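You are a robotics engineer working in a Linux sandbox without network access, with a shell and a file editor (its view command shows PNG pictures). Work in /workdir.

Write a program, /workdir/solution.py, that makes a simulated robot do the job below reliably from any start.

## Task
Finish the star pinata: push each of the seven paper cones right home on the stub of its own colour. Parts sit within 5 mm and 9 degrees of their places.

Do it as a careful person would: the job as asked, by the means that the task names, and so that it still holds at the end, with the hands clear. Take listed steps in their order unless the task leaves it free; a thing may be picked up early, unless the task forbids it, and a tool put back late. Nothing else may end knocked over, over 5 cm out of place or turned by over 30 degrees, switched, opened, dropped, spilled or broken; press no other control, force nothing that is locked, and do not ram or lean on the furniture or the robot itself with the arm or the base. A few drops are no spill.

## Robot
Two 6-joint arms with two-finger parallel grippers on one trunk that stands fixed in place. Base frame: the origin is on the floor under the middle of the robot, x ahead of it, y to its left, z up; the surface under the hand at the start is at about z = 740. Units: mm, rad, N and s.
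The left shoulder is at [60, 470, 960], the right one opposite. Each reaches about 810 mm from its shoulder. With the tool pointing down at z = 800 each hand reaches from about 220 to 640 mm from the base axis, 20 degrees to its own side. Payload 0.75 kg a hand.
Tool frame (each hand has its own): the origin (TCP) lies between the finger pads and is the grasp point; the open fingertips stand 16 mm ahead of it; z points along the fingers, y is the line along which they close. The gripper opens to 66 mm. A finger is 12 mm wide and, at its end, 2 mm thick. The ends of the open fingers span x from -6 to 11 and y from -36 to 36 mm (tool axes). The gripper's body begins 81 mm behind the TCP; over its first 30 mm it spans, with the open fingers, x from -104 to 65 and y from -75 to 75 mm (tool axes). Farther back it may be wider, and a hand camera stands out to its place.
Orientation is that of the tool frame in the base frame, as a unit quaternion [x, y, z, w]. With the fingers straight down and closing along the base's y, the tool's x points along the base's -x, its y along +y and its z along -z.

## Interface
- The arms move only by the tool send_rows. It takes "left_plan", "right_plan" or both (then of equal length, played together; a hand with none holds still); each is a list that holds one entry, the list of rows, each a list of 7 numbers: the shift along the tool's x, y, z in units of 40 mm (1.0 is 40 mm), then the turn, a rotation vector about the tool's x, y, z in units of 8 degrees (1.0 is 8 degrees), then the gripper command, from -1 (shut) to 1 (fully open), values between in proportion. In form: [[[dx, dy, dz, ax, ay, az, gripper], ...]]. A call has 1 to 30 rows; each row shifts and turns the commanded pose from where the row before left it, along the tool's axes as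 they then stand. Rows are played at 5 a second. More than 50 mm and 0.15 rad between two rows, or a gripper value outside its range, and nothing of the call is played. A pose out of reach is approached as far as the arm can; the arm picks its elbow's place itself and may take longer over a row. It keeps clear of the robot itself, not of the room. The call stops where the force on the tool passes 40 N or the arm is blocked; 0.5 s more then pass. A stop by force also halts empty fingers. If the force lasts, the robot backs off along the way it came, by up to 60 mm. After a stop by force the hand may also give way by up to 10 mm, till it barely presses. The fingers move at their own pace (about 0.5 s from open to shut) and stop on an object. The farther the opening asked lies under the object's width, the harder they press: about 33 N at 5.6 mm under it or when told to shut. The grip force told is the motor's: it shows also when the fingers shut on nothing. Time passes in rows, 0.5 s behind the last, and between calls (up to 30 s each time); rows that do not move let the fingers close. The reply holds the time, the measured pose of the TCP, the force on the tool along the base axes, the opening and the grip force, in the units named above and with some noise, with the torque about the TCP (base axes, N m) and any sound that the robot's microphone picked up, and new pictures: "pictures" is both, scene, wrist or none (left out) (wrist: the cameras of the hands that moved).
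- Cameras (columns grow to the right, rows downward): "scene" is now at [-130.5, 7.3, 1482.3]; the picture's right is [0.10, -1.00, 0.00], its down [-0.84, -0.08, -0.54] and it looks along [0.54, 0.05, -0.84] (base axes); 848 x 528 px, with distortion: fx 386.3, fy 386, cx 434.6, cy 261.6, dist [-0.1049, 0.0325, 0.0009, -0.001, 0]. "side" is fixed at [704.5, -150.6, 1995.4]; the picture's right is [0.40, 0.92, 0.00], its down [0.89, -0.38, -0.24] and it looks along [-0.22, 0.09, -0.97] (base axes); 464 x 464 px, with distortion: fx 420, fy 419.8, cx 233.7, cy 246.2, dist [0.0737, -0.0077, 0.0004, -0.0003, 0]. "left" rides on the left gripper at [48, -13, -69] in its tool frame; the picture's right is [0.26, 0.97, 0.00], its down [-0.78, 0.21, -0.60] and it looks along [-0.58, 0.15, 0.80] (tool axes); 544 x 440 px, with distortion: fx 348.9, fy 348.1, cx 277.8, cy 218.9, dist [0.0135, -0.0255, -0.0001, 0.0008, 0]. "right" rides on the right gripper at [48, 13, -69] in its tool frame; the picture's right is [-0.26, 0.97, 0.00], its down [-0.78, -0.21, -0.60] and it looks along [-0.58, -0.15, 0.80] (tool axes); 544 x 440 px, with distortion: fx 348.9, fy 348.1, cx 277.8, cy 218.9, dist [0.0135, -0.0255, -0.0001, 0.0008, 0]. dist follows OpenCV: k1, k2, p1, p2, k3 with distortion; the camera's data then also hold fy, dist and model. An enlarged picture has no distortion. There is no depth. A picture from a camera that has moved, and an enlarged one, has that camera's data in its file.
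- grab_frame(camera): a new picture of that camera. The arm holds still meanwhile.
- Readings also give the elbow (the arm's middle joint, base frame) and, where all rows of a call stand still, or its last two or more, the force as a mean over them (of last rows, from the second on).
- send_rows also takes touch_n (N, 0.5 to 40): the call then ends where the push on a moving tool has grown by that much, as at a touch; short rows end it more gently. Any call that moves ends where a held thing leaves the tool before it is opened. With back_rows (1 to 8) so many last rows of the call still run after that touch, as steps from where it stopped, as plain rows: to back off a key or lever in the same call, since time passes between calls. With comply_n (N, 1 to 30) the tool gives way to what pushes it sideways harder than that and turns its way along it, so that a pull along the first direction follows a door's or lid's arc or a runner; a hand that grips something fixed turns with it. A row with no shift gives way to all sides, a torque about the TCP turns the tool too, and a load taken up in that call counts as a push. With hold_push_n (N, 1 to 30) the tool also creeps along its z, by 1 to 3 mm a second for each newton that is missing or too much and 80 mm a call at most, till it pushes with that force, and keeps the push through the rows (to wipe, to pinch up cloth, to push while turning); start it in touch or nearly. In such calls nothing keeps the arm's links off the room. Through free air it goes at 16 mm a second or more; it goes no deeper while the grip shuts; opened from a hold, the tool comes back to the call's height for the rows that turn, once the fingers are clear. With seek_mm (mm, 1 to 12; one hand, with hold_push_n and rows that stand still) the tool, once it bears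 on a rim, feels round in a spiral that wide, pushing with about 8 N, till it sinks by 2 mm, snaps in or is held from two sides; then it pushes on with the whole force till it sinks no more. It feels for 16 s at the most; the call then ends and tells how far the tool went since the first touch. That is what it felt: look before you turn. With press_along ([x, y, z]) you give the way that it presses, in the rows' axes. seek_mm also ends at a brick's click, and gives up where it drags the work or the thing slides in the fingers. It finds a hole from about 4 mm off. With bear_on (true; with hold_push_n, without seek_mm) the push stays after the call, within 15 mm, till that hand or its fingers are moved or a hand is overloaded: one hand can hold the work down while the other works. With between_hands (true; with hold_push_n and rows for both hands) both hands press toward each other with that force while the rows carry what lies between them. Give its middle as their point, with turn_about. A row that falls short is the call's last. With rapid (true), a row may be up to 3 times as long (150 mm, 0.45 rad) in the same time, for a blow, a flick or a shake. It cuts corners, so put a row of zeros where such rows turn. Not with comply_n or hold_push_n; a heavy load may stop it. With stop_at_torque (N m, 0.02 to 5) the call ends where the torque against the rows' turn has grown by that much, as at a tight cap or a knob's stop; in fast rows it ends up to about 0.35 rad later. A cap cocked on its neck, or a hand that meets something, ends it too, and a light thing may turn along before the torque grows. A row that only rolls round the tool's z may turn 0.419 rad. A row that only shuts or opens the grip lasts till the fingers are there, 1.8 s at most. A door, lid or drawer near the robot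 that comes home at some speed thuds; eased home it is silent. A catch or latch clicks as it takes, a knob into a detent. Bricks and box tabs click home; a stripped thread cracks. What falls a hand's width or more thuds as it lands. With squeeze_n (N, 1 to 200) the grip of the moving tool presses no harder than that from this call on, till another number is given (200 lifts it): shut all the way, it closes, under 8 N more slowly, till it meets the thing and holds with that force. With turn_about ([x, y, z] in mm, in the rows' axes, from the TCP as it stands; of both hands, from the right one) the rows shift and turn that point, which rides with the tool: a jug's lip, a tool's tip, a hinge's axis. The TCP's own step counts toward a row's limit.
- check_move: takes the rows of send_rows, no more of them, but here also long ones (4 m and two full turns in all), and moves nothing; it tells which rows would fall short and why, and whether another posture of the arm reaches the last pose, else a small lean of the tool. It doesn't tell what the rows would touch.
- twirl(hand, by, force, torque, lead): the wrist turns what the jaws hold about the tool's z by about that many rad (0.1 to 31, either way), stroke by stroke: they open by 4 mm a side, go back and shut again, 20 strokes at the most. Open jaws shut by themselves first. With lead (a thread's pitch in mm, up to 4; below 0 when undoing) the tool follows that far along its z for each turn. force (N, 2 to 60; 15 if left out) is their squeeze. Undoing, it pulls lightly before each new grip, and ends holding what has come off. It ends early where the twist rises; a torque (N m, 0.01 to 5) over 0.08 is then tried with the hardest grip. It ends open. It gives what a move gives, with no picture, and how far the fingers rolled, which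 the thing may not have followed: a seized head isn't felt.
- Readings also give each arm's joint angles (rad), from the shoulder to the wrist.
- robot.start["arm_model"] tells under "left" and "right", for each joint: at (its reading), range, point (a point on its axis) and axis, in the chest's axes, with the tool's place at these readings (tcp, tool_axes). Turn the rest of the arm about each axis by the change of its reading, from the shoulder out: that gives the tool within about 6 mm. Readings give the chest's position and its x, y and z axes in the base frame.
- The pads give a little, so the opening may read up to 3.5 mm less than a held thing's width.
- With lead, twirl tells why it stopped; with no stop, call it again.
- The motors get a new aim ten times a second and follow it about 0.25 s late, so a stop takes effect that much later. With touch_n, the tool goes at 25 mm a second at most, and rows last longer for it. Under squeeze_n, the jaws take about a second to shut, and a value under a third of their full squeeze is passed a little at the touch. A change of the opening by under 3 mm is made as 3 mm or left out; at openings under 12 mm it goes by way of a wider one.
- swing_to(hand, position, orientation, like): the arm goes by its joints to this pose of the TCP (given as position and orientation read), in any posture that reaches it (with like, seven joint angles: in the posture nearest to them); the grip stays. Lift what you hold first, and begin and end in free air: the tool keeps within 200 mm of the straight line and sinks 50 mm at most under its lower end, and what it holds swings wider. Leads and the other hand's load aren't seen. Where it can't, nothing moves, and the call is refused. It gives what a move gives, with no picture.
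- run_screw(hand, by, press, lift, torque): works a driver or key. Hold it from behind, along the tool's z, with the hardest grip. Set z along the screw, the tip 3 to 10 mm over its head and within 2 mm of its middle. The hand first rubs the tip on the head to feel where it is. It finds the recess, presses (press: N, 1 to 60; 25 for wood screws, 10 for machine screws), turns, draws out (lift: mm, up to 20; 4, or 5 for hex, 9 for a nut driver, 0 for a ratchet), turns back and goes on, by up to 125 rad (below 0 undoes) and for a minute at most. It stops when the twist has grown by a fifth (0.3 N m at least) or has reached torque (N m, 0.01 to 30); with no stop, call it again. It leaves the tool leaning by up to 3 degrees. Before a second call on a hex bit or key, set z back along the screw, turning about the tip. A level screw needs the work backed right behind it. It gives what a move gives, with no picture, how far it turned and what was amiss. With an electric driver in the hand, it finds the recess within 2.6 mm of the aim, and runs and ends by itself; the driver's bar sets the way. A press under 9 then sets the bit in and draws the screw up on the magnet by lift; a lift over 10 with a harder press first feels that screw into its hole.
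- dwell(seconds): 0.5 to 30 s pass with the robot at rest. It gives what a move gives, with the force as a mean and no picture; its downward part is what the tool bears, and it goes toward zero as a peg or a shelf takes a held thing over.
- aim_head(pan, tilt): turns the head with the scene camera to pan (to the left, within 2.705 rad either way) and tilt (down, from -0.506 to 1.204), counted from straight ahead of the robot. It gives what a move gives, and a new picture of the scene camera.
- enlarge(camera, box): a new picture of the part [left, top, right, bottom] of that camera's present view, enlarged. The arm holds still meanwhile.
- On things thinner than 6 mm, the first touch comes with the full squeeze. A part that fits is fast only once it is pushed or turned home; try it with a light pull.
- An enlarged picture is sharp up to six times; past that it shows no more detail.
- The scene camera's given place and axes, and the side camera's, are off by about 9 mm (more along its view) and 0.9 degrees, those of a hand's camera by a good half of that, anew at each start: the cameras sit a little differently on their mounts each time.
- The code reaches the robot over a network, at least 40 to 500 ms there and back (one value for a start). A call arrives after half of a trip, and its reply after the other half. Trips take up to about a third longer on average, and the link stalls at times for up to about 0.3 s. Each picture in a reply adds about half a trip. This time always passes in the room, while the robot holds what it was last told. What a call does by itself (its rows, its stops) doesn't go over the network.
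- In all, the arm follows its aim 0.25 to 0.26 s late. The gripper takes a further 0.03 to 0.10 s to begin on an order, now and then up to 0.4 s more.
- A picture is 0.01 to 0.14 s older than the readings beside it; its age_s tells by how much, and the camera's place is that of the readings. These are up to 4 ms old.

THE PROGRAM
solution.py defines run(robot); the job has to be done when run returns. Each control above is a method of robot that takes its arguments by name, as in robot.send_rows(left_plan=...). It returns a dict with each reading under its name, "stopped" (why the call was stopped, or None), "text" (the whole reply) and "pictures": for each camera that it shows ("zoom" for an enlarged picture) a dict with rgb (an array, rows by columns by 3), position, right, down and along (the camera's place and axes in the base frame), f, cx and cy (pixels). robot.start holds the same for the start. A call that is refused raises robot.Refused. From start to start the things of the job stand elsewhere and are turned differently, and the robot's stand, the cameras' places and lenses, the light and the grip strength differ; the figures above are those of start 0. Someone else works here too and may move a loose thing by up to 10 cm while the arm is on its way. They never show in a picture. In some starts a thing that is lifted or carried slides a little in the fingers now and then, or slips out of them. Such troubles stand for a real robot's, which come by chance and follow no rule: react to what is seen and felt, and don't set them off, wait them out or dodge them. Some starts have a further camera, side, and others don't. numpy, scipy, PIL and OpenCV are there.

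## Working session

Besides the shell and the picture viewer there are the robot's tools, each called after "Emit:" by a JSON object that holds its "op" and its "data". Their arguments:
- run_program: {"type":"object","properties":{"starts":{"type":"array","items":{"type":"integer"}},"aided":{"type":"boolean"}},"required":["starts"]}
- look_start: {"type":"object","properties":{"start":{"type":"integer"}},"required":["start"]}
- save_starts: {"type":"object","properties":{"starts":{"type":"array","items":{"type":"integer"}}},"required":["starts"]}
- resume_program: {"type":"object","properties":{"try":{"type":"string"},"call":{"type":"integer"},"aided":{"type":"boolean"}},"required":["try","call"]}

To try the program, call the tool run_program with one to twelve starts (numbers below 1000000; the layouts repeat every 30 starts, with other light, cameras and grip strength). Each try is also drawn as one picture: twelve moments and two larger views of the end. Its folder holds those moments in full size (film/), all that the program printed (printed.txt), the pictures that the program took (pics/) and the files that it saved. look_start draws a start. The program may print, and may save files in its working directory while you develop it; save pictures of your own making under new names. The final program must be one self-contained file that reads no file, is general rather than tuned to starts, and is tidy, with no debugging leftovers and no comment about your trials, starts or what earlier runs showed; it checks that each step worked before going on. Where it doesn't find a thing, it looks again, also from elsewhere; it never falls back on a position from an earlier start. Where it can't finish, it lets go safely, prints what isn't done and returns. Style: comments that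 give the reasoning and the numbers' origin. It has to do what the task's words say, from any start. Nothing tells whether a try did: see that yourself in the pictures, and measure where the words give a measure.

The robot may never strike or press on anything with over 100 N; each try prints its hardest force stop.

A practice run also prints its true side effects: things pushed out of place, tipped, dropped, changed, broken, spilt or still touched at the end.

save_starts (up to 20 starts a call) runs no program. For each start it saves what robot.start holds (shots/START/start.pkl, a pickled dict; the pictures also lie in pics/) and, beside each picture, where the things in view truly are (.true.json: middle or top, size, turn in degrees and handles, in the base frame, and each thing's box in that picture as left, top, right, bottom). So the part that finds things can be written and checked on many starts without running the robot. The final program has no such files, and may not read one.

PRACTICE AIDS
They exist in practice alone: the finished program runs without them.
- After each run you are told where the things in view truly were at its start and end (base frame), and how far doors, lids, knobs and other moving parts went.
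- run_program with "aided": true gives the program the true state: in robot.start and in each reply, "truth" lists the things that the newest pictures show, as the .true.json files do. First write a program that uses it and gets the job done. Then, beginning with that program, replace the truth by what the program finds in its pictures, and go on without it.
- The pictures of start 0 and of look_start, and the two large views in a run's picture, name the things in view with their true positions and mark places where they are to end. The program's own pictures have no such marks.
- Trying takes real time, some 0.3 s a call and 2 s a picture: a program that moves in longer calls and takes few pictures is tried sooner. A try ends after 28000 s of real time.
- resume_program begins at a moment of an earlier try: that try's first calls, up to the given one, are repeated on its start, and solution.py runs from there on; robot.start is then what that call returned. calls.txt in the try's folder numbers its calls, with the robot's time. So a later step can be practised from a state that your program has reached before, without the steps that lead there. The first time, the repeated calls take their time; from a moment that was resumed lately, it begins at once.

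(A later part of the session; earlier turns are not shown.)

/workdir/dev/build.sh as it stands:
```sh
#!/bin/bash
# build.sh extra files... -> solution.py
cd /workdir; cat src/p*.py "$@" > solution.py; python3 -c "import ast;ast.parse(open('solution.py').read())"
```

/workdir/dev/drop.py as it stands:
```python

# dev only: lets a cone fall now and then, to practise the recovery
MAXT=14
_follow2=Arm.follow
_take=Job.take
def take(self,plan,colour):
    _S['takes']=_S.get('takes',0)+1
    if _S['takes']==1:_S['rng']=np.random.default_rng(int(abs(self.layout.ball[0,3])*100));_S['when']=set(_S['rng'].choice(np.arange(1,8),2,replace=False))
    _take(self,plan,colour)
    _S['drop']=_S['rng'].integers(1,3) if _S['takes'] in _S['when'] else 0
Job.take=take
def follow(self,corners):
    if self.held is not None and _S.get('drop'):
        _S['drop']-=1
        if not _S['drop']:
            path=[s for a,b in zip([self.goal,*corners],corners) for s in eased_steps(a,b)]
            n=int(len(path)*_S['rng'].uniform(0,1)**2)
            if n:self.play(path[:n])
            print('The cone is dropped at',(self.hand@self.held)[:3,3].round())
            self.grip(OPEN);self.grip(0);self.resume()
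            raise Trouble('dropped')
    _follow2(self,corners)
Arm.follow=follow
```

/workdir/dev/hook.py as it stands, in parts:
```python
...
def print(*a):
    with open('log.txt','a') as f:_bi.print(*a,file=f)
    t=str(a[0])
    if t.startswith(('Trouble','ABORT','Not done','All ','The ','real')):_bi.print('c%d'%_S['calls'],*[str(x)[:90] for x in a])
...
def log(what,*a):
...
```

Emit:
{"op": "run_program", "data": {"starts": [46,133,106,134,100,101,122,129,139,127,136,124], "aided": true}}

```text
start 46: the program ran to its end; ended at 985 s after 531 calls; force stops 0; side effects: none; picture: runs/029_start46/film.png
truly, at the start (base frame, mm): pinata ball middle [442.0, -130.0, 849.0], turned 128.0 degrees; paper cone middle [523.0, -502.0, 801.0], turned 54.0 degrees; paper cone middle [490.0, 312.0, 801.0], turned -58.0 degrees; paper cone middle [375.0, -376.0, 801.0], turned -50.0 degrees; paper cone middle [568.0, -399.0, 801.0], turned 49.0 degrees; paper cone middle [376.0, 244.0, 801.0], turned -110.0 degrees; paper cone middle [603.0, 285.0, 801.0], turned 134.0 degrees; paper cone middle [382.0, 59.0, 801.0], turned 80.0 degrees
truly, at the end (base frame, mm): pinata ball middle [423.0, -85.0, 849.0], turned -167.0 degrees; paper cone middle [303.0, -113.0, 904.0], turned -174.0 degrees; paper cone middle [387.0, -203.0, 904.0], turned -38.0 degrees; paper cone middle [507.0, -175.0, 904.0], turned -135.0 degrees; paper cone middle [543.0, -59.0, 904.0], turned 104.0 degrees; paper cone middle [459.0, 33.0, 904.0], turned -16.0 degrees; paper cone middle [340.0, 6.0, 904.0], turned -115.0 degrees; paper cone middle [423.0, -86.0, 988.0], turned 112.0 degrees; steamer lid middle [495.0, 725.0, 766.0], turned -90.0 degrees
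c531 All cones are home.
c531 real 1639 calls 531

start 133: the program ran to its end; ended at 977 s after 486 calls; force stops 0; side effects: none; picture: runs/029_start133/film.png
truly, at the start (base frame, mm): pinata ball middle [500.0, -42.0, 849.0], turned -145.0 degrees; paper cone middle [377.0, -502.0, 801.0], turned -158.0 degrees; paper cone middle [352.0, 263.0, 801.0], turned -112.0 degrees; paper cone middle [487.0, -392.0, 801.0], turned 113.0 degrees; paper cone middle [608.0, -428.0, 801.0], turned 26.0 degrees; paper cone middle [485.0, 200.0, 801.0], turned 75.0 degrees; paper cone middle [587.0, 305.0, 801.0], turned -114.0 degrees; paper cone middle [649.0, 138.0, 801.0], turned -116.0 degrees
truly, at the end (base frame, mm): pinata ball middle [387.0, 11.0, 849.0], turned 150.0 degrees; paper cone middle [281.0, 73.0, 904.0], turned 35.0 degrees; paper cone middle [281.0, -52.0, 904.0], turned -150.0 degrees; paper cone middle [388.0, -112.0, 904.0], turned 37.0 degrees; paper cone middle [495.0, -50.0, 904.0], turned 59.0 degrees; paper cone middle [493.0, 72.0, 905.0], turned 139.0 degrees; paper cone middle [387.0, 134.0, 905.0], turned 1.0 degrees; paper cone middle [387.0, 10.0, 988.0], turned -136.0 degrees; steamer lid middle [545.0, 725.0, 766.0], turned -90.0 degrees
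c486 All cones are home.
c486 real 1586 calls 486

start 106: the program ran to its end; ended at 1106 s after 540 calls; force stops 0; side effects: none; picture: runs/029_start106/film.png
truly, at the start (base frame, mm): pinata ball middle [442.0, -130.0, 849.0], turned 128.0 degrees; paper cone middle [523.0, -502.0, 801.0], turned 54.0 degrees; paper cone middle [490.0, 313.0, 801.0], turned -58.0 degrees; paper cone middle [376.0, -376.0, 801.0], turned -50.0 degrees; paper cone middle [568.0, -399.0, 801.0], turned 49.0 degrees; paper cone middle [376.0, 244.0, 801.0], turned -110.0 degrees; paper cone middle [603.0, 285.0, 801.0], turned 134.0 degrees; paper cone middle [382.0, 59.0, 801.0], turned 80.0 degrees
truly, at the end (base frame, mm): pinata ball middle [422.0, -94.0, 849.0], turned -169.0 degrees; paper cone middle [301.0, -118.0, 904.0], turned 171.0 degrees; paper cone middle [381.0, -211.0, 904.0], turned -40.0 degrees; paper cone middle [502.0, -187.0, 904.0], turned -137.0 degrees; paper cone middle [543.0, -70.0, 904.0], turned 109.0 degrees; paper cone middle [461.0, 22.0, 905.0], turned -18.0 degrees; paper cone middle [341.0, 0.0, 904.0], turned -117.0 degrees; paper cone middle [422.0, -95.0, 988.0], turned 101.0 degrees; steamer lid middle [495.0, 725.0, 766.0], turned -90.0 degrees
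c540 All cones are home.
c540 real 1817 calls 540

start 134: the program ran to its end; ended at 1193 s after 600 calls; force stops 0; side effects: none; picture: runs/029_start134/film.png
truly, at the start (base frame, mm): pinata ball middle [477.0, -239.0, 849.0], turned -108.0 degrees; paper cone middle [468.0, -542.0, 801.0], turned 165.0 degrees; paper cone middle [396.0, 187.0, 801.0], turned 8.0 degrees; paper cone middle [405.0, -448.0, 801.0], turned -142.0 degrees; paper cone middle [568.0, -442.0, 801.0], turned 180.0 degrees; paper cone middle [329.0, -1.0, 801.0], turned -71.0 degrees; paper cone middle [478.0, 124.0, 801.0], turned 45.0 degrees; paper cone middle [569.0, -57.0, 801.0], turned 90.0 degrees
truly, at the end (base frame, mm): pinata ball middle [433.0, 90.0, 849.0], turned -28.0 degrees; paper cone middle [542.0, 32.0, 904.0], turned 70.0 degrees; paper cone middle [537.0, 156.0, 904.0], turned 133.0 degrees; paper cone middle [431.0, 214.0, 904.0], turned -170.0 degrees; paper cone middle [324.0, 149.0, 904.0], turned 52.0 degrees; paper cone middle [329.0, 27.0, 905.0], turned 10.0 degrees; paper cone middle [436.0, -33.0, 904.0], turned -7.0 degrees; paper cone middle [433.0, 91.0, 988.0], turned 71.0 degrees; steamer lid middle [495.0, 675.0, 766.0], turned -90.0 degrees
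c600 All cones are home.
c600 real 1856 calls 600

start 100: the program ran to its end; ended at 1130 s after 559 calls; force stops 0; side effects: none; picture: runs/029_start100/film.png
truly, at the start (base frame, mm): pinata ball middle [543.0, -119.0, 849.0], turned -25.0 degrees; paper cone middle [418.0, -489.0, 801.0], turned 16.0 degrees; paper cone middle [383.0, 297.0, 801.0], turned 9.0 degrees; paper cone middle [355.0, -217.0, 801.0], turned -86.0 degrees; paper cone middle [417.0, -345.0, 801.0], turned 171.0 degrees; paper cone middle [430.0, 180.0, 801.0], turned 78.0 degrees; paper cone middle [560.0, 306.0, 801.0], turned -74.0 degrees; paper cone middle [498.0, 69.0, 801.0], turned -101.0 degrees
truly, at the end (base frame, mm): pinata ball middle [411.0, -94.0, 849.0], turned -156.0 degrees; paper cone middle [299.0, -144.0, 904.0], turned -105.0 degrees; paper cone middle [397.0, -217.0, 904.0], turned 7.0 degrees; paper cone middle [510.0, -168.0, 904.0], turned -136.0 degrees; paper cone middle [525.0, -45.0, 904.0], turned -94.0 degrees; paper cone middle [425.0, 27.0, 905.0], turned 177.0 degrees; paper cone middle [312.0, -21.0, 904.0], turned 58.0 degrees; paper cone middle [412.0, -95.0, 988.0], turned -46.0 degrees; steamer lid middle [495.0, 775.0, 766.0], turned -90.0 degrees
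c559 All cones are home.
c559 real 1785 calls 559

start 101: the program ran to its end; ended at 1389 s after 638 calls; force stops 0; side effects: none; picture: runs/029_start101/film.png
truly, at the start (base frame, mm): pinata ball middle [532.0, -91.0, 849.0], turned -3.0 degrees; paper cone middle [599.0, -501.0, 801.0], turned 51.0 degrees; paper cone middle [384.0, 296.0, 801.0], turned 21.0 degrees; paper cone middle [471.0, -372.0, 801.0], turned 165.0 degrees; paper cone middle [494.0, -297.0, 801.0], turned -118.0 degrees; paper cone middle [516.0, 61.0, 801.0], turned -12.0 degrees; paper cone middle [582.0, 379.0, 801.0], turned 82.0 degrees; paper cone middle [432.0, 177.0, 801.0], turned -33.0 degrees
truly, at the end (base frame, mm): pinata ball middle [469.0, -65.0, 849.0], turned 164.0 degrees; paper cone middle [350.0, -33.0, 904.0], turned 143.0 degrees; paper cone middle [381.0, -152.0, 904.0], turned -31.0 degrees; paper cone middle [500.0, -185.0, 904.0], turned 64.0 degrees; paper cone middle [588.0, -99.0, 904.0], turned -132.0 degrees; paper cone middle [557.0, 20.0, 905.0], turned 117.0 degrees; paper cone middle [439.0, 54.0, 904.0], turned 165.0 degrees; paper cone middle [469.0, -66.0, 988.0], turned -69.0 degrees
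c241 Trouble: the right arm fell short: out of reach.
c638 All cones are home.
c638 real 2076 calls 638

start 122: the program ran to its end; ended at 972 s after 540 calls; force stops 0; side effects: none; picture: runs/029_start122/film.png
truly, at the start (base frame, mm): pinata ball middle [504.0, 33.0, 849.0], turned 59.0 degrees; paper cone middle [476.0, -409.0, 801.0], turned 1.0 degrees; paper cone middle [572.0, 308.0, 801.0], turned 96.0 degrees; paper cone middle [323.0, -171.0, 801.0], turned 39.0 degrees; paper cone middle [576.0, -221.0, 801.0], turned 160.0 degrees; paper cone middle [389.0, 272.0, 801.0], turned -122.0 degrees; paper cone middle [703.0, 344.0, 801.0], turned -133.0 degrees; paper cone middle [460.0, 283.0, 801.0], turned -93.0 degrees
truly, at the end (base frame, mm): pinata ball middle [380.0, 3.0, 849.0], turned 146.0 degrees; paper cone middle [278.0, 72.0, 904.0], turned 92.0 degrees; paper cone middle [270.0, -51.0, 905.0], turned 78.0 degrees; paper cone middle [372.0, -119.0, 905.0], turned -143.0 degrees; paper cone middle [483.0, -66.0, 904.0], turned 83.0 degrees; paper cone middle [491.0, 57.0, 904.0], turned -73.0 degrees; paper cone middle [389.0, 126.0, 905.0], turned -63.0 degrees; paper cone middle [381.0, 3.0, 988.0], turned -118.0 degrees
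c540 All cones are home.
c540 real 1595 calls 540

start 129: the program ran to its end; ended at 1052 s after 554 calls; force stops 0; side effects: none; picture: runs/029_start129/film.png
truly, at the start (base frame, mm): pinata ball middle [419.0, -162.0, 849.0], turned -98.0 degrees; paper cone middle [478.0, -503.0, 801.0], turned -156.0 degrees; paper cone middle [350.0, 239.0, 801.0], turned 110.0 degrees; paper cone middle [378.0, -458.0, 801.0], turned 76.0 degrees; paper cone middle [525.0, -420.0, 801.0], turned -115.0 degrees; paper cone middle [440.0, 134.0, 801.0], turned 114.0 degrees; paper cone middle [612.0, 184.0, 801.0], turned -36.0 degrees; paper cone middle [464.0, 58.0, 801.0], turned 15.0 degrees
truly, at the end (base frame, mm): pinata ball middle [383.0, -110.0, 849.0], turned 163.0 degrees; paper cone middle [265.0, -74.0, 904.0], turned -78.0 degrees; paper cone middle [294.0, -195.0, 904.0], turned 126.0 degrees; paper cone middle [412.0, -230.0, 904.0], turned -1.0 degrees; paper cone middle [502.0, -144.0, 904.0], turned -83.0 degrees; paper cone middle [472.0, -26.0, 905.0], turned 154.0 degrees; paper cone middle [355.0, 10.0, 904.0], turned 47.0 degrees; paper cone middle [383.0, -110.0, 988.0], turned 27.0 degrees; steamer lid middle [495.0, 725.0, 766.0], turned -90.0 degrees
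c554 All cones are home.
c554 real 1675 calls 554

start 139: the program ran to its end; ended at 1141 s after 631 calls; force stops 0; side effects: none; picture: runs/029_start139/film.png
truly, at the start (base frame, mm): pinata ball middle [537.0, -116.0, 849.0], turned -94.0 degrees; paper cone middle [366.0, -483.0, 801.0], turned -118.0 degrees; paper cone middle [339.0, 240.0, 801.0], turned 176.0 degrees; paper cone middle [412.0, -327.0, 801.0], turned 143.0 degrees; paper cone middle [450.0, -477.0, 801.0], turned 172.0 degrees; paper cone middle [340.0, -39.0, 801.0], turned 93.0 degrees; paper cone middle [584.0, 202.0, 801.0], turned 107.0 degrees; paper cone middle [376.0, 133.0, 801.0], turned 12.0 degrees
truly, at the end (base frame, mm): pinata ball middle [560.0, 57.0, 849.0], turned 4.0 degrees; paper cone middle [683.0, 65.0, 904.0], turned -94.0 degrees; paper cone middle [614.0, 168.0, 904.0], turned -22.0 degrees; paper cone middle [492.0, 159.0, 904.0], turned -57.0 degrees; paper cone middle [437.0, 48.0, 904.0], turned 129.0 degrees; paper cone middle [508.0, -53.0, 906.0], turned -36.0 degrees; paper cone middle [628.0, -45.0, 905.0], turned 44.0 degrees; paper cone middle [560.0, 56.0, 988.0], turned 34.0 degrees; steamer lid middle [445.0, 725.0, 766.0], turned -90.0 degrees
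c631 All cones are home.
c631 real 1911 calls 631

start 127: the program ran to its end; ended at 858 s after 472 calls; force stops 0; side effects: none; picture: runs/029_start127/film.png
truly, at the start (base frame, mm): pinata ball middle [389.0, -3.0, 849.0], turned -115.0 degrees; paper cone middle [506.0, -531.0, 801.0], turned 158.0 degrees; paper cone middle [390.0, 305.0, 801.0], turned 46.0 degrees; paper cone middle [365.0, -212.0, 801.0], turned 123.0 degrees; paper cone middle [530.0, -394.0, 801.0], turned -121.0 degrees; paper cone middle [311.0, 207.0, 801.0], turned -106.0 degrees; paper cone middle [517.0, 338.0, 801.0], turned -8.0 degrees; paper cone middle [471.0, 234.0, 801.0], turned 81.0 degrees
truly, at the end (base frame, mm): pinata ball middle [397.0, 6.0, 849.0], turned 151.0 degrees; paper cone middle [289.0, 65.0, 904.0], turned -111.0 degrees; paper cone middle [292.0, -59.0, 904.0], turned -29.0 degrees; paper cone middle [399.0, -118.0, 904.0], turned 0.0 degrees; paper cone middle [506.0, -54.0, 904.0], turned -111.0 degrees; paper cone middle [502.0, 68.0, 905.0], turned -50.0 degrees; paper cone middle [396.0, 129.0, 904.0], turned 99.0 degrees; paper cone middle [397.0, 5.0, 988.0], turned 93.0 degrees; steamer lid middle [495.0, 725.0, 766.0], turned -90.0 degrees
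c472 All cones are home.
c472 real 1425 calls 472

start 136: the program ran to its end; ended at 1106 s after 571 calls; force stops 0; side effects: none; picture: runs/029_start136/film.png
truly, at the start (base frame, mm): pinata ball middle [442.0, -130.0, 849.0], turned 128.0 degrees; paper cone middle [523.0, -502.0, 801.0], turned 54.0 degrees; paper cone middle [490.0, 312.0, 801.0], turned -58.0 degrees; paper cone middle [375.0, -376.0, 801.0], turned -50.0 degrees; paper cone middle [568.0, -399.0, 801.0], turned 49.0 degrees; paper cone middle [376.0, 244.0, 801.0], turned -110.0 degrees; paper cone middle [603.0, 285.0, 801.0], turned 134.0 degrees; paper cone middle [382.0, 59.0, 801.0], turned 80.0 degrees
truly, at the end (base frame, mm): pinata ball middle [429.0, -91.0, 849.0], turned -177.0 degrees; paper cone middle [306.0, -98.0, 904.0], turned -109.0 degrees; paper cone middle [375.0, -202.0, 904.0], turned -54.0 degrees; paper cone middle [497.0, -194.0, 904.0], turned 158.0 degrees; paper cone middle [552.0, -84.0, 904.0], turned 87.0 degrees; paper cone middle [484.0, 19.0, 904.0], turned -26.0 degrees; paper cone middle [361.0, 11.0, 904.0], turned -130.0 degrees; paper cone middle [429.0, -92.0, 988.0], turned 135.0 degrees; steamer lid middle [495.0, 725.0, 766.0], turned -90.0 degrees
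c244 Trouble: the orange cone does not go on its stub.
c571 All cones are home.
c571 real 1777 calls 571

start 124: the program ran to its end; ended at 1060 s after 575 calls; force stops 0; side effects: none; picture: runs/029_start124/film.png
truly, at the start (base frame, mm): pinata ball middle [448.0, -98.0, 849.0], turned -22.0 degrees; paper cone middle [548.0, -393.0, 801.0], turned -7.0 degrees; paper cone middle [483.0, 254.0, 801.0], turned 180.0 degrees; paper cone middle [358.0, -358.0, 801.0], turned -172.0 degrees; paper cone middle [664.0, -351.0, 801.0], turned -115.0 degrees; paper cone middle [463.0, 127.0, 801.0], turned -8.0 degrees; paper cone middle [594.0, 193.0, 801.0], turned -49.0 degrees; paper cone middle [599.0, 104.0, 801.0], turned 40.0 degrees; steamer lid middle [545.0, 725.0, 766.0], turned -90.0 degrees; steamer rack middle [435.0, 920.0, 814.0], turned -90.0 degrees
truly, at the end (base frame, mm): pinata ball middle [432.0, -50.0, 849.0], turned -169.0 degrees; paper cone middle [311.0, -74.0, 904.0], turned 136.0 degrees; paper cone middle [393.0, -167.0, 904.0], turned 155.0 degrees; paper cone middle [513.0, -143.0, 904.0], turned 69.0 degrees; paper cone middle [553.0, -26.0, 904.0], turned -87.0 degrees; paper cone middle [471.0, 66.0, 905.0], turned 107.0 degrees; paper cone middle [351.0, 41.0, 905.0], turned 78.0 degrees; paper cone middle [432.0, -51.0, 988.0], turned 71.0 degrees; steamer lid middle [545.0, 725.0, 766.0], turned -90.0 degrees
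c575 All cones are home.
c575 real 1784 calls 575
```

```bash
cd /workdir; cp -r src dev/src_029; for d in runs/029_*; do echo -n "$(basename $d) "; grep '^white' $d/log.txt | sed 's/white //' | tr '\n' ' '; echo; done
python3 - <<'E'
import glob,re,numpy as np
for pat in('025','029'):
    S={}
    for f in sorted(glob.glob(f'/workdir/runs/{pat}_*/log.txt')):
        for l in open(f):
            m=re.match(r'c\d+ t\d+ (see_ball|see_cone|see_held) (?:(\w+) )?(\d\.\d\d)',l)
            if m:S.setdefault((m[1],m[2]),[]).append(float(m[3]))
    print(pat)
    for k in sorted(S,key=str):print('  ',k,len(S[k]),np.percentile(S[k],[0,2,10,50]).round(2))
E
```

```text
029_start100 [108. 100.  96.] [105. 100. 100.] [100. 100. 100.] [100. 100. 100.] [103. 100.  96.] [100. 100. 101.] [100. 100. 100.] 
029_start101 [100. 100.  97.] [103. 100.  94.] [100. 100. 101.] [ 99. 100. 100.] [101. 100.  94.] [100. 100. 100.] [100. 100. 101.] 
029_start106 [ 97. 100. 105.] [ 99. 100. 105.] [101. 100.  99.] [ 99. 100. 101.] [107. 100.  97.] [101. 100. 100.] [100. 100. 100.] 
029_start122 [100. 100.  99.] [108. 100.  91.] [ 99. 100. 108.] [ 98. 100. 102.] [101. 100.  99.] [102. 100.  94.] [100. 100. 107.] [104. 100.  95.] [100. 100. 101.] [100. 100.  99.] 
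029_start124 [ 99. 100. 100.] [ 98. 100. 103.] [102. 100.  98.] [ 98. 100. 102.] [100. 100.  98.] [100. 100. 100.] [100. 100. 100.] 
029_start127 [102. 100. 101.] [100. 100. 105.] [101. 100.  99.] [ 99. 100. 102.] [106. 100.  96.] [100. 100. 101.] [100. 100.  99.] 
029_start129 [ 97. 100. 101.] [ 94. 100. 102.] [102. 100. 100.] [ 98. 100. 101.] [102. 100.  95.] [100. 100. 100.] [ 99. 100. 101.] 
029_start133 [ 96. 100. 104.] [104. 100. 101.] [100. 100. 100.] [ 99. 100. 102.] [100. 100. 101.] [100. 100. 100.] [100. 100. 100.] 
029_start134 [ 95. 100. 108.] [ 96. 100. 109.] [101. 100.  99.] [ 99. 100. 101.] [ 98. 100.  99.] [100. 100.  99.] [100. 100. 102.] 
029_start136 [ 98. 100.  99.] [102. 100.  97.] [101. 100.  99.] [ 99. 100. 102.] [109. 100.  91.] [ 99. 100.  99.] [100. 100. 100.] 
029_start139 [ 89. 100. 107.] [ 96. 100. 103.] [100. 100.  99.] [ 99. 100. 102.] [100. 100.  99.] [101. 100. 100.] [ 99. 100. 101.] [ 99. 100.  99.] [100. 100. 100.] [100. 100. 100.] 
029_start46 [ 91. 100. 109.] [ 98. 100. 103.] [101. 100.  99.] [ 99. 100. 101.] [ 87. 100. 107.] [100. 100.  99.] [100. 100. 101.] 
025
   ('see_ball', None) 1425 [0.19 0.6  0.78 0.89]
   ('see_cone', 'blue') 36 [0.74 0.78 0.82 0.95]
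   ('see_cone', 'green') 36 [0.94 0.95 0.96 0.98]
   ('see_cone', 'orange') 36 [0.9  0.94 0.96 0.98]
   ('see_cone', 'pink') 42 [0.95 0.96 0.97 0.98]
   ('see_cone', 'purple') 36 [0.75 0.75 0.82 0.97]
   ('see_cone', 'red') 36 [0.85 0.88 0.94 0.98]
   ('see_cone', 'yellow') 36 [0.82 0.83 0.88 0.96]
   ('see_held', 'blue') 181 [0.58 0.67 0.81 0.97]
   ('see_held', 'green') 173 [0.74 0.78 0.9  0.99]
   ('see_held', 'orange') 194 [0.69 0.79 0.83 0.93]
   ('see_held', 'pink') 194 [0.78 0.84 0.88 0.99]
   ('see_held', 'purple') 176 [0.59 0.73 0.88 0.99]
   ('see_held', 'red') 231 [0.74 0.75 0.78 0.84]
   ('see_held', 'yellow') 198 [0.76 0.79 0.83 0.88]
029
   ('see_ball', None) 1469 [0.   0.67 0.78 0.89]
   ('see_cone', 'blue') 36 [0.77 0.79 0.89 0.97]
   ('see_cone', 'green') 36 [0.95 0.96 0.98 0.98]
   ('see_cone', 'orange') 36 [0.94 0.95 0.96 0.99]
   ('see_cone', 'pink') 38 [0.94 0.94 0.97 0.98]
   ('see_cone', 'purple') 36 [0.88 0.89 0.93 0.98]
   ('see_cone', 'red') 36 [0.88 0.9  0.96 0.98]
   ('see_cone', 'yellow') 36 [0.76 0.8  0.83 0.96]
   ('see_held', 'blue') 196 [0.63 0.83 0.89 0.97]
   ('see_held', 'green') 179 [0.86 0.92 0.95 0.99]
   ('see_held', 'orange') 198 [0.72 0.77 0.83 0.94]
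   ('see_held', 'pink') 196 [0.78 0.82 0.86 0.98]
   ('see_held', 'purple') 187 [0.82 0.86 0.9  0.99]
   ('see_held', 'red') 222 [0.74 0.78 0.8  0.84]
   ('see_held', 'yellow') 203 [0.62 0.78 0.82 0.88]
```

```bash
cd /workdir; grep -n -B32 -A3 'does not go on' runs/029_start136/log.txt | cut -c1-190 | grep -v see_ball | tail -30
```

```text
157-c225 t416 push orange [-0.2  0.4 25.7] [-4.5 -0. ] lag [ 0.8  0.2 -2.2] trim [-0.2  0.7] true [-3.8 -1.8 25.6] 65
158-c227 t420 see_held orange 0.84 [-0.3 -0.7  0.5] [  0.3 -10.8   0. ] gap 42.7
160-c227 t420 push orange [ 1.3 -0.4 22.5] [-6. -0.] lag [ 0.3  1.3 -0.9] trim [1.  0.7] true [-4.2 -2.9 22. ] 64
161-c229 t424 see_held orange 0.91 [-0.7 -0.7  0.5] [ 0.3 -9.6  0. ] gap 42.6
163-c229 t424 push orange [ 1.3  0.4 19.7] [1.2 0.1] lag [ 0.9  0.4 -1. ] trim [2.8 0.7] true [ 1.1  2.7 19.2] 69
164-c231 t429 see_held orange 0.97 [-3.6 -0.8  0.2] [ 0.3  1.  -0. ] gap 42.4
166-c231 t429 push orange [-0.1 -0.3 16.8] [10.  -0.1] lag [ 0.3  0.8 -3.2] trim [2.7 0.7] true [ 8.6  7.7 16.3] 76
167-c232 t430 see_held orange 0.98 [-3.6 -0.8  0.2] [ 0.3  1.  -0. ] gap 42.3
169-c232 t430 push orange [-0.3 -0.3 16.9] [10. -0.] lag [ 0.4  0.9 -3.2] trim [0. 0.] true [ 8.3  6.9 15.7] 76
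170-c234 t434 see_held orange 0.92 [-3.9 -0.7  0.3] [ 0.2  1.9 -0. ] gap 42.0
172-c234 t434 push orange [-0.4  0.2 19.4] [1.3 0.7] lag [-2.6  2.1  2.3] trim [-3.1  0. ] true [ 1.2  2.3 19.5] 69
173-c236 t438 see_held orange 0.98 [-4.1 -0.7  0.2] [ 0.3  2.1 -0. ] gap 42.0
175-c236 t438 push orange [ 0.2 -0.5 23.3] [0.7 0.9] lag [-1.9  2.7  2.2] trim [-3.2  0. ] true [ 0.8  0.7 23.7] 68
176-c238 t442 see_held orange 1.00 [-4.  -0.8  0.2] [ 0.3  2.1 -0. ] gap 42.0
178-c238 t442 push orange [-0.1  0.3 25.8] [0.7 1. ] lag [-1.2  2.5  1.2] trim [-3.2  0. ] true [-0.5  0.9 25.8] 68
179-c240 t446 see_held orange 0.98 [-4.  -0.7  0.2] [ 0.3  2.1 -0. ] gap 42.0
181-c240 t446 push orange [-1.4  2.5 30.6] [0.6 1.1] lag [ 0.3  0.5 -0.8] trim [-3.2  0. ] true [-3.   2.1 30.4] 68
182-c242 t451 see_held orange 0.86 [-3.9 -0.7  0.3] [ 0.2  1.9 -0. ] gap 42.0
184-c242 t451 push orange [-0.5 -1.2 32.1] [-0.2  0.1] lag [-0.8  1.4  3. ] trim [-1.5  0.2] true [-0.4 -1.9 31.5] 68
185-c244 t455 see_held orange 0.82 [-7.3 -0.6  0.5] [ 0.2  5.  -0. ] gap 40.9
187-c244 t455 push orange [-6.2  2.5 37. ] [ 2.9 -0. ] lag [ 1.8 -1.5 -0.7] trim [-1.1  0.9] true [-3.7 -0.7 36.6] 71
188:Trouble: the orange cone does not go on its stub.
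189-c248 t461 ball 0.9021956087824351
190-c252 t461 SURVEY ball [ 428.  -124.6] -52.9 loose pi(509,-494) pu(589,292) bl(363,250) re(369,66) seated ye[0.2 0.2 2.5][1.  0.2] gr[0.3 0.2 1. ][1.5 0.5] missing ['orange'] leaf [ 776. 
191-    true ball [ 442. -132.] -53 ye [2.6 0.1 1.4] 70 gr [1.5 0.5 1.3] 69
```

```bash
cd /workdir; for s in 122 139; do grep -nE 'SURVEY|true ball|white|see_ball|errors|stroke|plan' runs/029_start$s/log.txt | head -34 | cut -c1-170; echo; done; grep -E 'see_ball 0\.[0-4]' runs/029_*/log.txt | cut -c1-150
```

```text
2:white [100. 100.  99.]
4:c18 t11 SURVEY ball [491.8  28.7] -121.0 loose ye(561,304) gr(311,-175) or(564,-225) pi(465,-413) pu(691,340) bl(378,268) re(449,278) seated  missing [] leaf [ 872. -20
5:    true ball [504.  33.] -121 
6:c21 t21 see_ball 0.83 [24.1 54.7  3.2] [-2.4  0.5  3.6]
7:white [108. 100.  91.]
8:c23 t25 see_ball 0.86 [-1.   3.  -2.6] [-0.7  0.2 -1.1]
9:white [ 99. 100. 108.]
10:c25 t29 see_ball 0.85 [2.  1.  0.7] [-0.5  0.1 -0.5]
11:white [ 98. 100. 102.]
12:      errors left 3 [-4.4  1.7 -1.9  2.   1.  -1.3] [ -0.3 -21.4   3.1] [ 0.5 -0.2 -0.5]
14:c35 t33 SURVEY ball [503.8  80.2] -118.9 loose ye(561,304) gr(311,-175) or(564,-225) pi(465,-413) pu(691,340) bl(378,268) re(449,278) seated  missing [] leaf [ 872. -2
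15:    true ball [516.  85.] -119 
16:c38 t42 see_ball 0.89 [10.2 -5.6  4.7] [-2.8  0.4  0.3]
17:white [101. 100.  99.]
18:c40 t46 see_ball 0.80 [ 1.5  4.8 -1. ] [0.  0.2 0.5]
19:white [102. 100.  94.]
20:c42 t49 see_ball 0.83 [ 0.  -0.4 -0. ] [-0.   0.1  0.2]
21:white [100. 100. 107.]
22:      errors left 3 [-1.5 -0.   0.1  2.5  1.1 -0.8] [-3.6 -2.1  1. ] [ 0.  -0.  -0.2]
24:c52 t53 SURVEY ball [503.8  80.2] -118.9 loose ye(561,304) gr(311,-175) or(564,-225) pi(465,-413) pu(691,340) bl(378,268) re(449,278) seated  missing [] leaf [ 872. -2
25:    true ball [516.  85.] -119 
26:c55 t62 see_ball 0.84 [19.6 -2.4 -8. ] [-2.3 -1.5 -0.6]
27:white [104. 100.  95.]
28:c57 t67 see_ball 0.85 [-5.3  7.3  0.2] [0.1 0.7 0.7]
29:white [100. 100. 101.]
30:c59 t71 see_ball 0.84 [0.6 0.1 0.3] [-0.2 -0.2 -0.1]
31:white [100. 100.  99.]
32:      errors right 3 [ 0.1 -1.2  1.3  2.7 -1.  -0.7] [-5.2 -8.   1.6] [0.2 0.1 0. ]
34:c69 t76 SURVEY ball [503.8  80.2] -118.9 loose ye(561,304) gr(311,-175) or(564,-225) pi(465,-413) pu(691,340) bl(378,268) re(449,278) seated  missing [] leaf [ 872. -2
35:    true ball [516.  85.] -119 
36:c70 t76 stroke left to [370.   0.] -30 25 [-28.1  19.2  88.2 -37.5  44.   58.9]
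37:c72 t90 see_ball 0.90 [-0.1 -2.8  1.6] [-0.4  0.2 -0. ]
38:c77 t95 see_ball 0.88 [-1.2 -0.2 -0.3] [-0.   0.3  0.1]
39:c80 t98 see_ball 0.88 [-0.2  0.1 -0.7] [-0.1 -0.2  0. ]

2:white [ 89. 100. 107.]
4:c18 t11 SURVEY ball [ 545.3 -129.6] 86.0 loose ye(350,226) gr(421,-340) or(459,-490) pi(376,-496) pu(594,188) bl(351,-53) re(387,119) seated  missing [] leaf [ 786. -50
5:    true ball [ 537. -116.] 86 
6:c21 t22 see_ball 0.80 [45.3 70.9  9. ] [ 3.5 -4.2 -6.4]
7:white [ 96. 100. 103.]
8:c23 t26 see_ball 0.83 [-0.5  0.2  1.6] [-1.4 -0.4 -6.7]
9:white [100. 100.  99.]
10:c25 t31 see_ball 0.79 [ 6.6  2.9 -0.5] [-0.2  0.6 -4.8]
11:white [ 99. 100. 102.]
12:      errors left 3 [-2.9  1.7 -2.8 -4.3  0.9 -4.9] [-16.4 -37.7   0.3] [ 0.7 -0.6 -0.4]
14:c35 t36 SURVEY ball [603.6 -55. ] 84.6 loose ye(350,226) gr(421,-340) or(459,-490) pi(376,-496) pu(594,188) bl(351,-53) re(387,120) seated  missing [] leaf [ 786. -501
15:    true ball [595. -41.] 85 
16:c38 t44 see_ball 0.82 [-17.6   3.4  -6.1] [ 4.3 -3.9 -4. ]
17:white [100. 100.  99.]
18:c40 t49 see_ball 0.85 [-2.2 -3.4  3. ] [-0.3 -0.4 -0.7]
19:white [101. 100. 100.]
20:c42 t55 see_ball 0.77 [-0.7  1.  -1.4] [ 0.3 -0.3 -0.3]
21:white [ 99. 100. 101.]
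22:      errors left 3 [ 1.1  0.7 -1.3 -4.4  0.6 -2. ] [ 6.3 -4.5 -0.3] [-0.2  0.2  0.1]
24:c52 t59 SURVEY ball [603.6 -55. ] 84.6 loose ye(350,226) gr(421,-340) or(459,-490) pi(376,-496) pu(594,188) bl(351,-53) re(387,120) seated  missing [] leaf [ 786. -501
25:    true ball [595. -41.] 85 
26:c55 t68 see_ball 0.88 [-9.8 11.7 -5.6] [-3.1 -1.3  3.5]
27:white [ 99. 100.  99.]
28:c57 t72 see_ball 0.84 [-0.2  1.2  0.9] [-0.  -0.1  0.1]
29:white [100. 100. 100.]
30:c59 t75 see_ball 0.87 [ 0.6 -0.2 -0.1] [-0.3 -0.1 -0. ]
31:white [100. 100. 100.]
32:      errors right 3 [-1.6 -0.4  0.1  1.8 -0.6  1.8] [-1.  -3.4 -0.1] [ 0.3  0.2 -0.2]
34:c69 t80 SURVEY ball [603.6 -55. ] 84.6 loose ye(350,226) gr(421,-340) or(459,-490) pi(376,-496) pu(594,188) bl(351,-53) re(387,120) seated  missing [] leaf [ 786. -501
35:    true ball [595. -41.] 85 
36:c70 t80 stroke right to [490. -40.] -45 16 [ 20.6  47.1  56.5  72.1  63.3 -97.1]
37:c72 t94 see_ball 0.82 [1.3 0.9 1.7] [ 0.4 -0.3 -0. ]
38:c78 t100 see_ball 0.88 [2.3 0.6 0.1] [ 0.5 -0.6 -0.2]
39:c81 t103 see_ball 0.84 [ 0.1 -0.5  0.5] [-0.3  0.3 -0.1]

runs/029_start129/log.txt:c364 t674 see_ball 0.40 [ 0.9 -1.3  1.1] [ 0.2  0.1 -0.2]
runs/029_start129/log.txt:c366 t676 see_ball 0.43 [ 0.  -0.   0.1] [ 0. -0.  0.]
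runs/029_start129/log.txt:c368 t678 see_ball 0.00 [0. 0. 0.] [0. 0. 0.]
runs/029_start129/log.txt:c372 t688 see_ball 0.00 [0. 0. 0.] [0. 0. 0.]
runs/029_start133/log.txt:c179 t327 see_ball 0.47 [0.1 0.1 0. ] [-0.  0.  0.]
runs/029_start133/log.txt:c187 t348 see_ball 0.47 [0.  0.1 0. ] [ 0. -0. -0.]
runs/029_start133/log.txt:c248 t478 see_ball 0.45 [ 0.1  0.2 -0.1] [-0.   0.1 -0.1]
runs/029_start133/log.txt:c250 t482 see_ball 0.49 [2.6 0.  0.9] [-0.   0.2 -0.7]
runs/029_start136/log.txt:c261 t480 see_ball 0.37 [0.4 1.3 0.1] [-0.1  0.   0.2]
runs/029_start136/log.txt:c263 t482 see_ball 0.47 [-0.1 -0.1 -0.1] [ 0.  0. -0.]
runs/029_start136/log.txt:c265 t487 see_ball 0.40 [-0.1 -0.1 -0.1] [ 0.  0. -0.]
runs/029_start136/log.txt:c267 t491 see_ball 0.40 [-0.1 -0.1  0.1] [ 0. -0. -0.]
runs/029_start136/log.txt:c269 t495 see_ball 0.47 [-0.3  0.1  0. ] [ 0. -0. -0.]
```

```bash
cd /workdir; dev/build.sh dev/hook.py dev/drop.py
```

```text
(no output)
```

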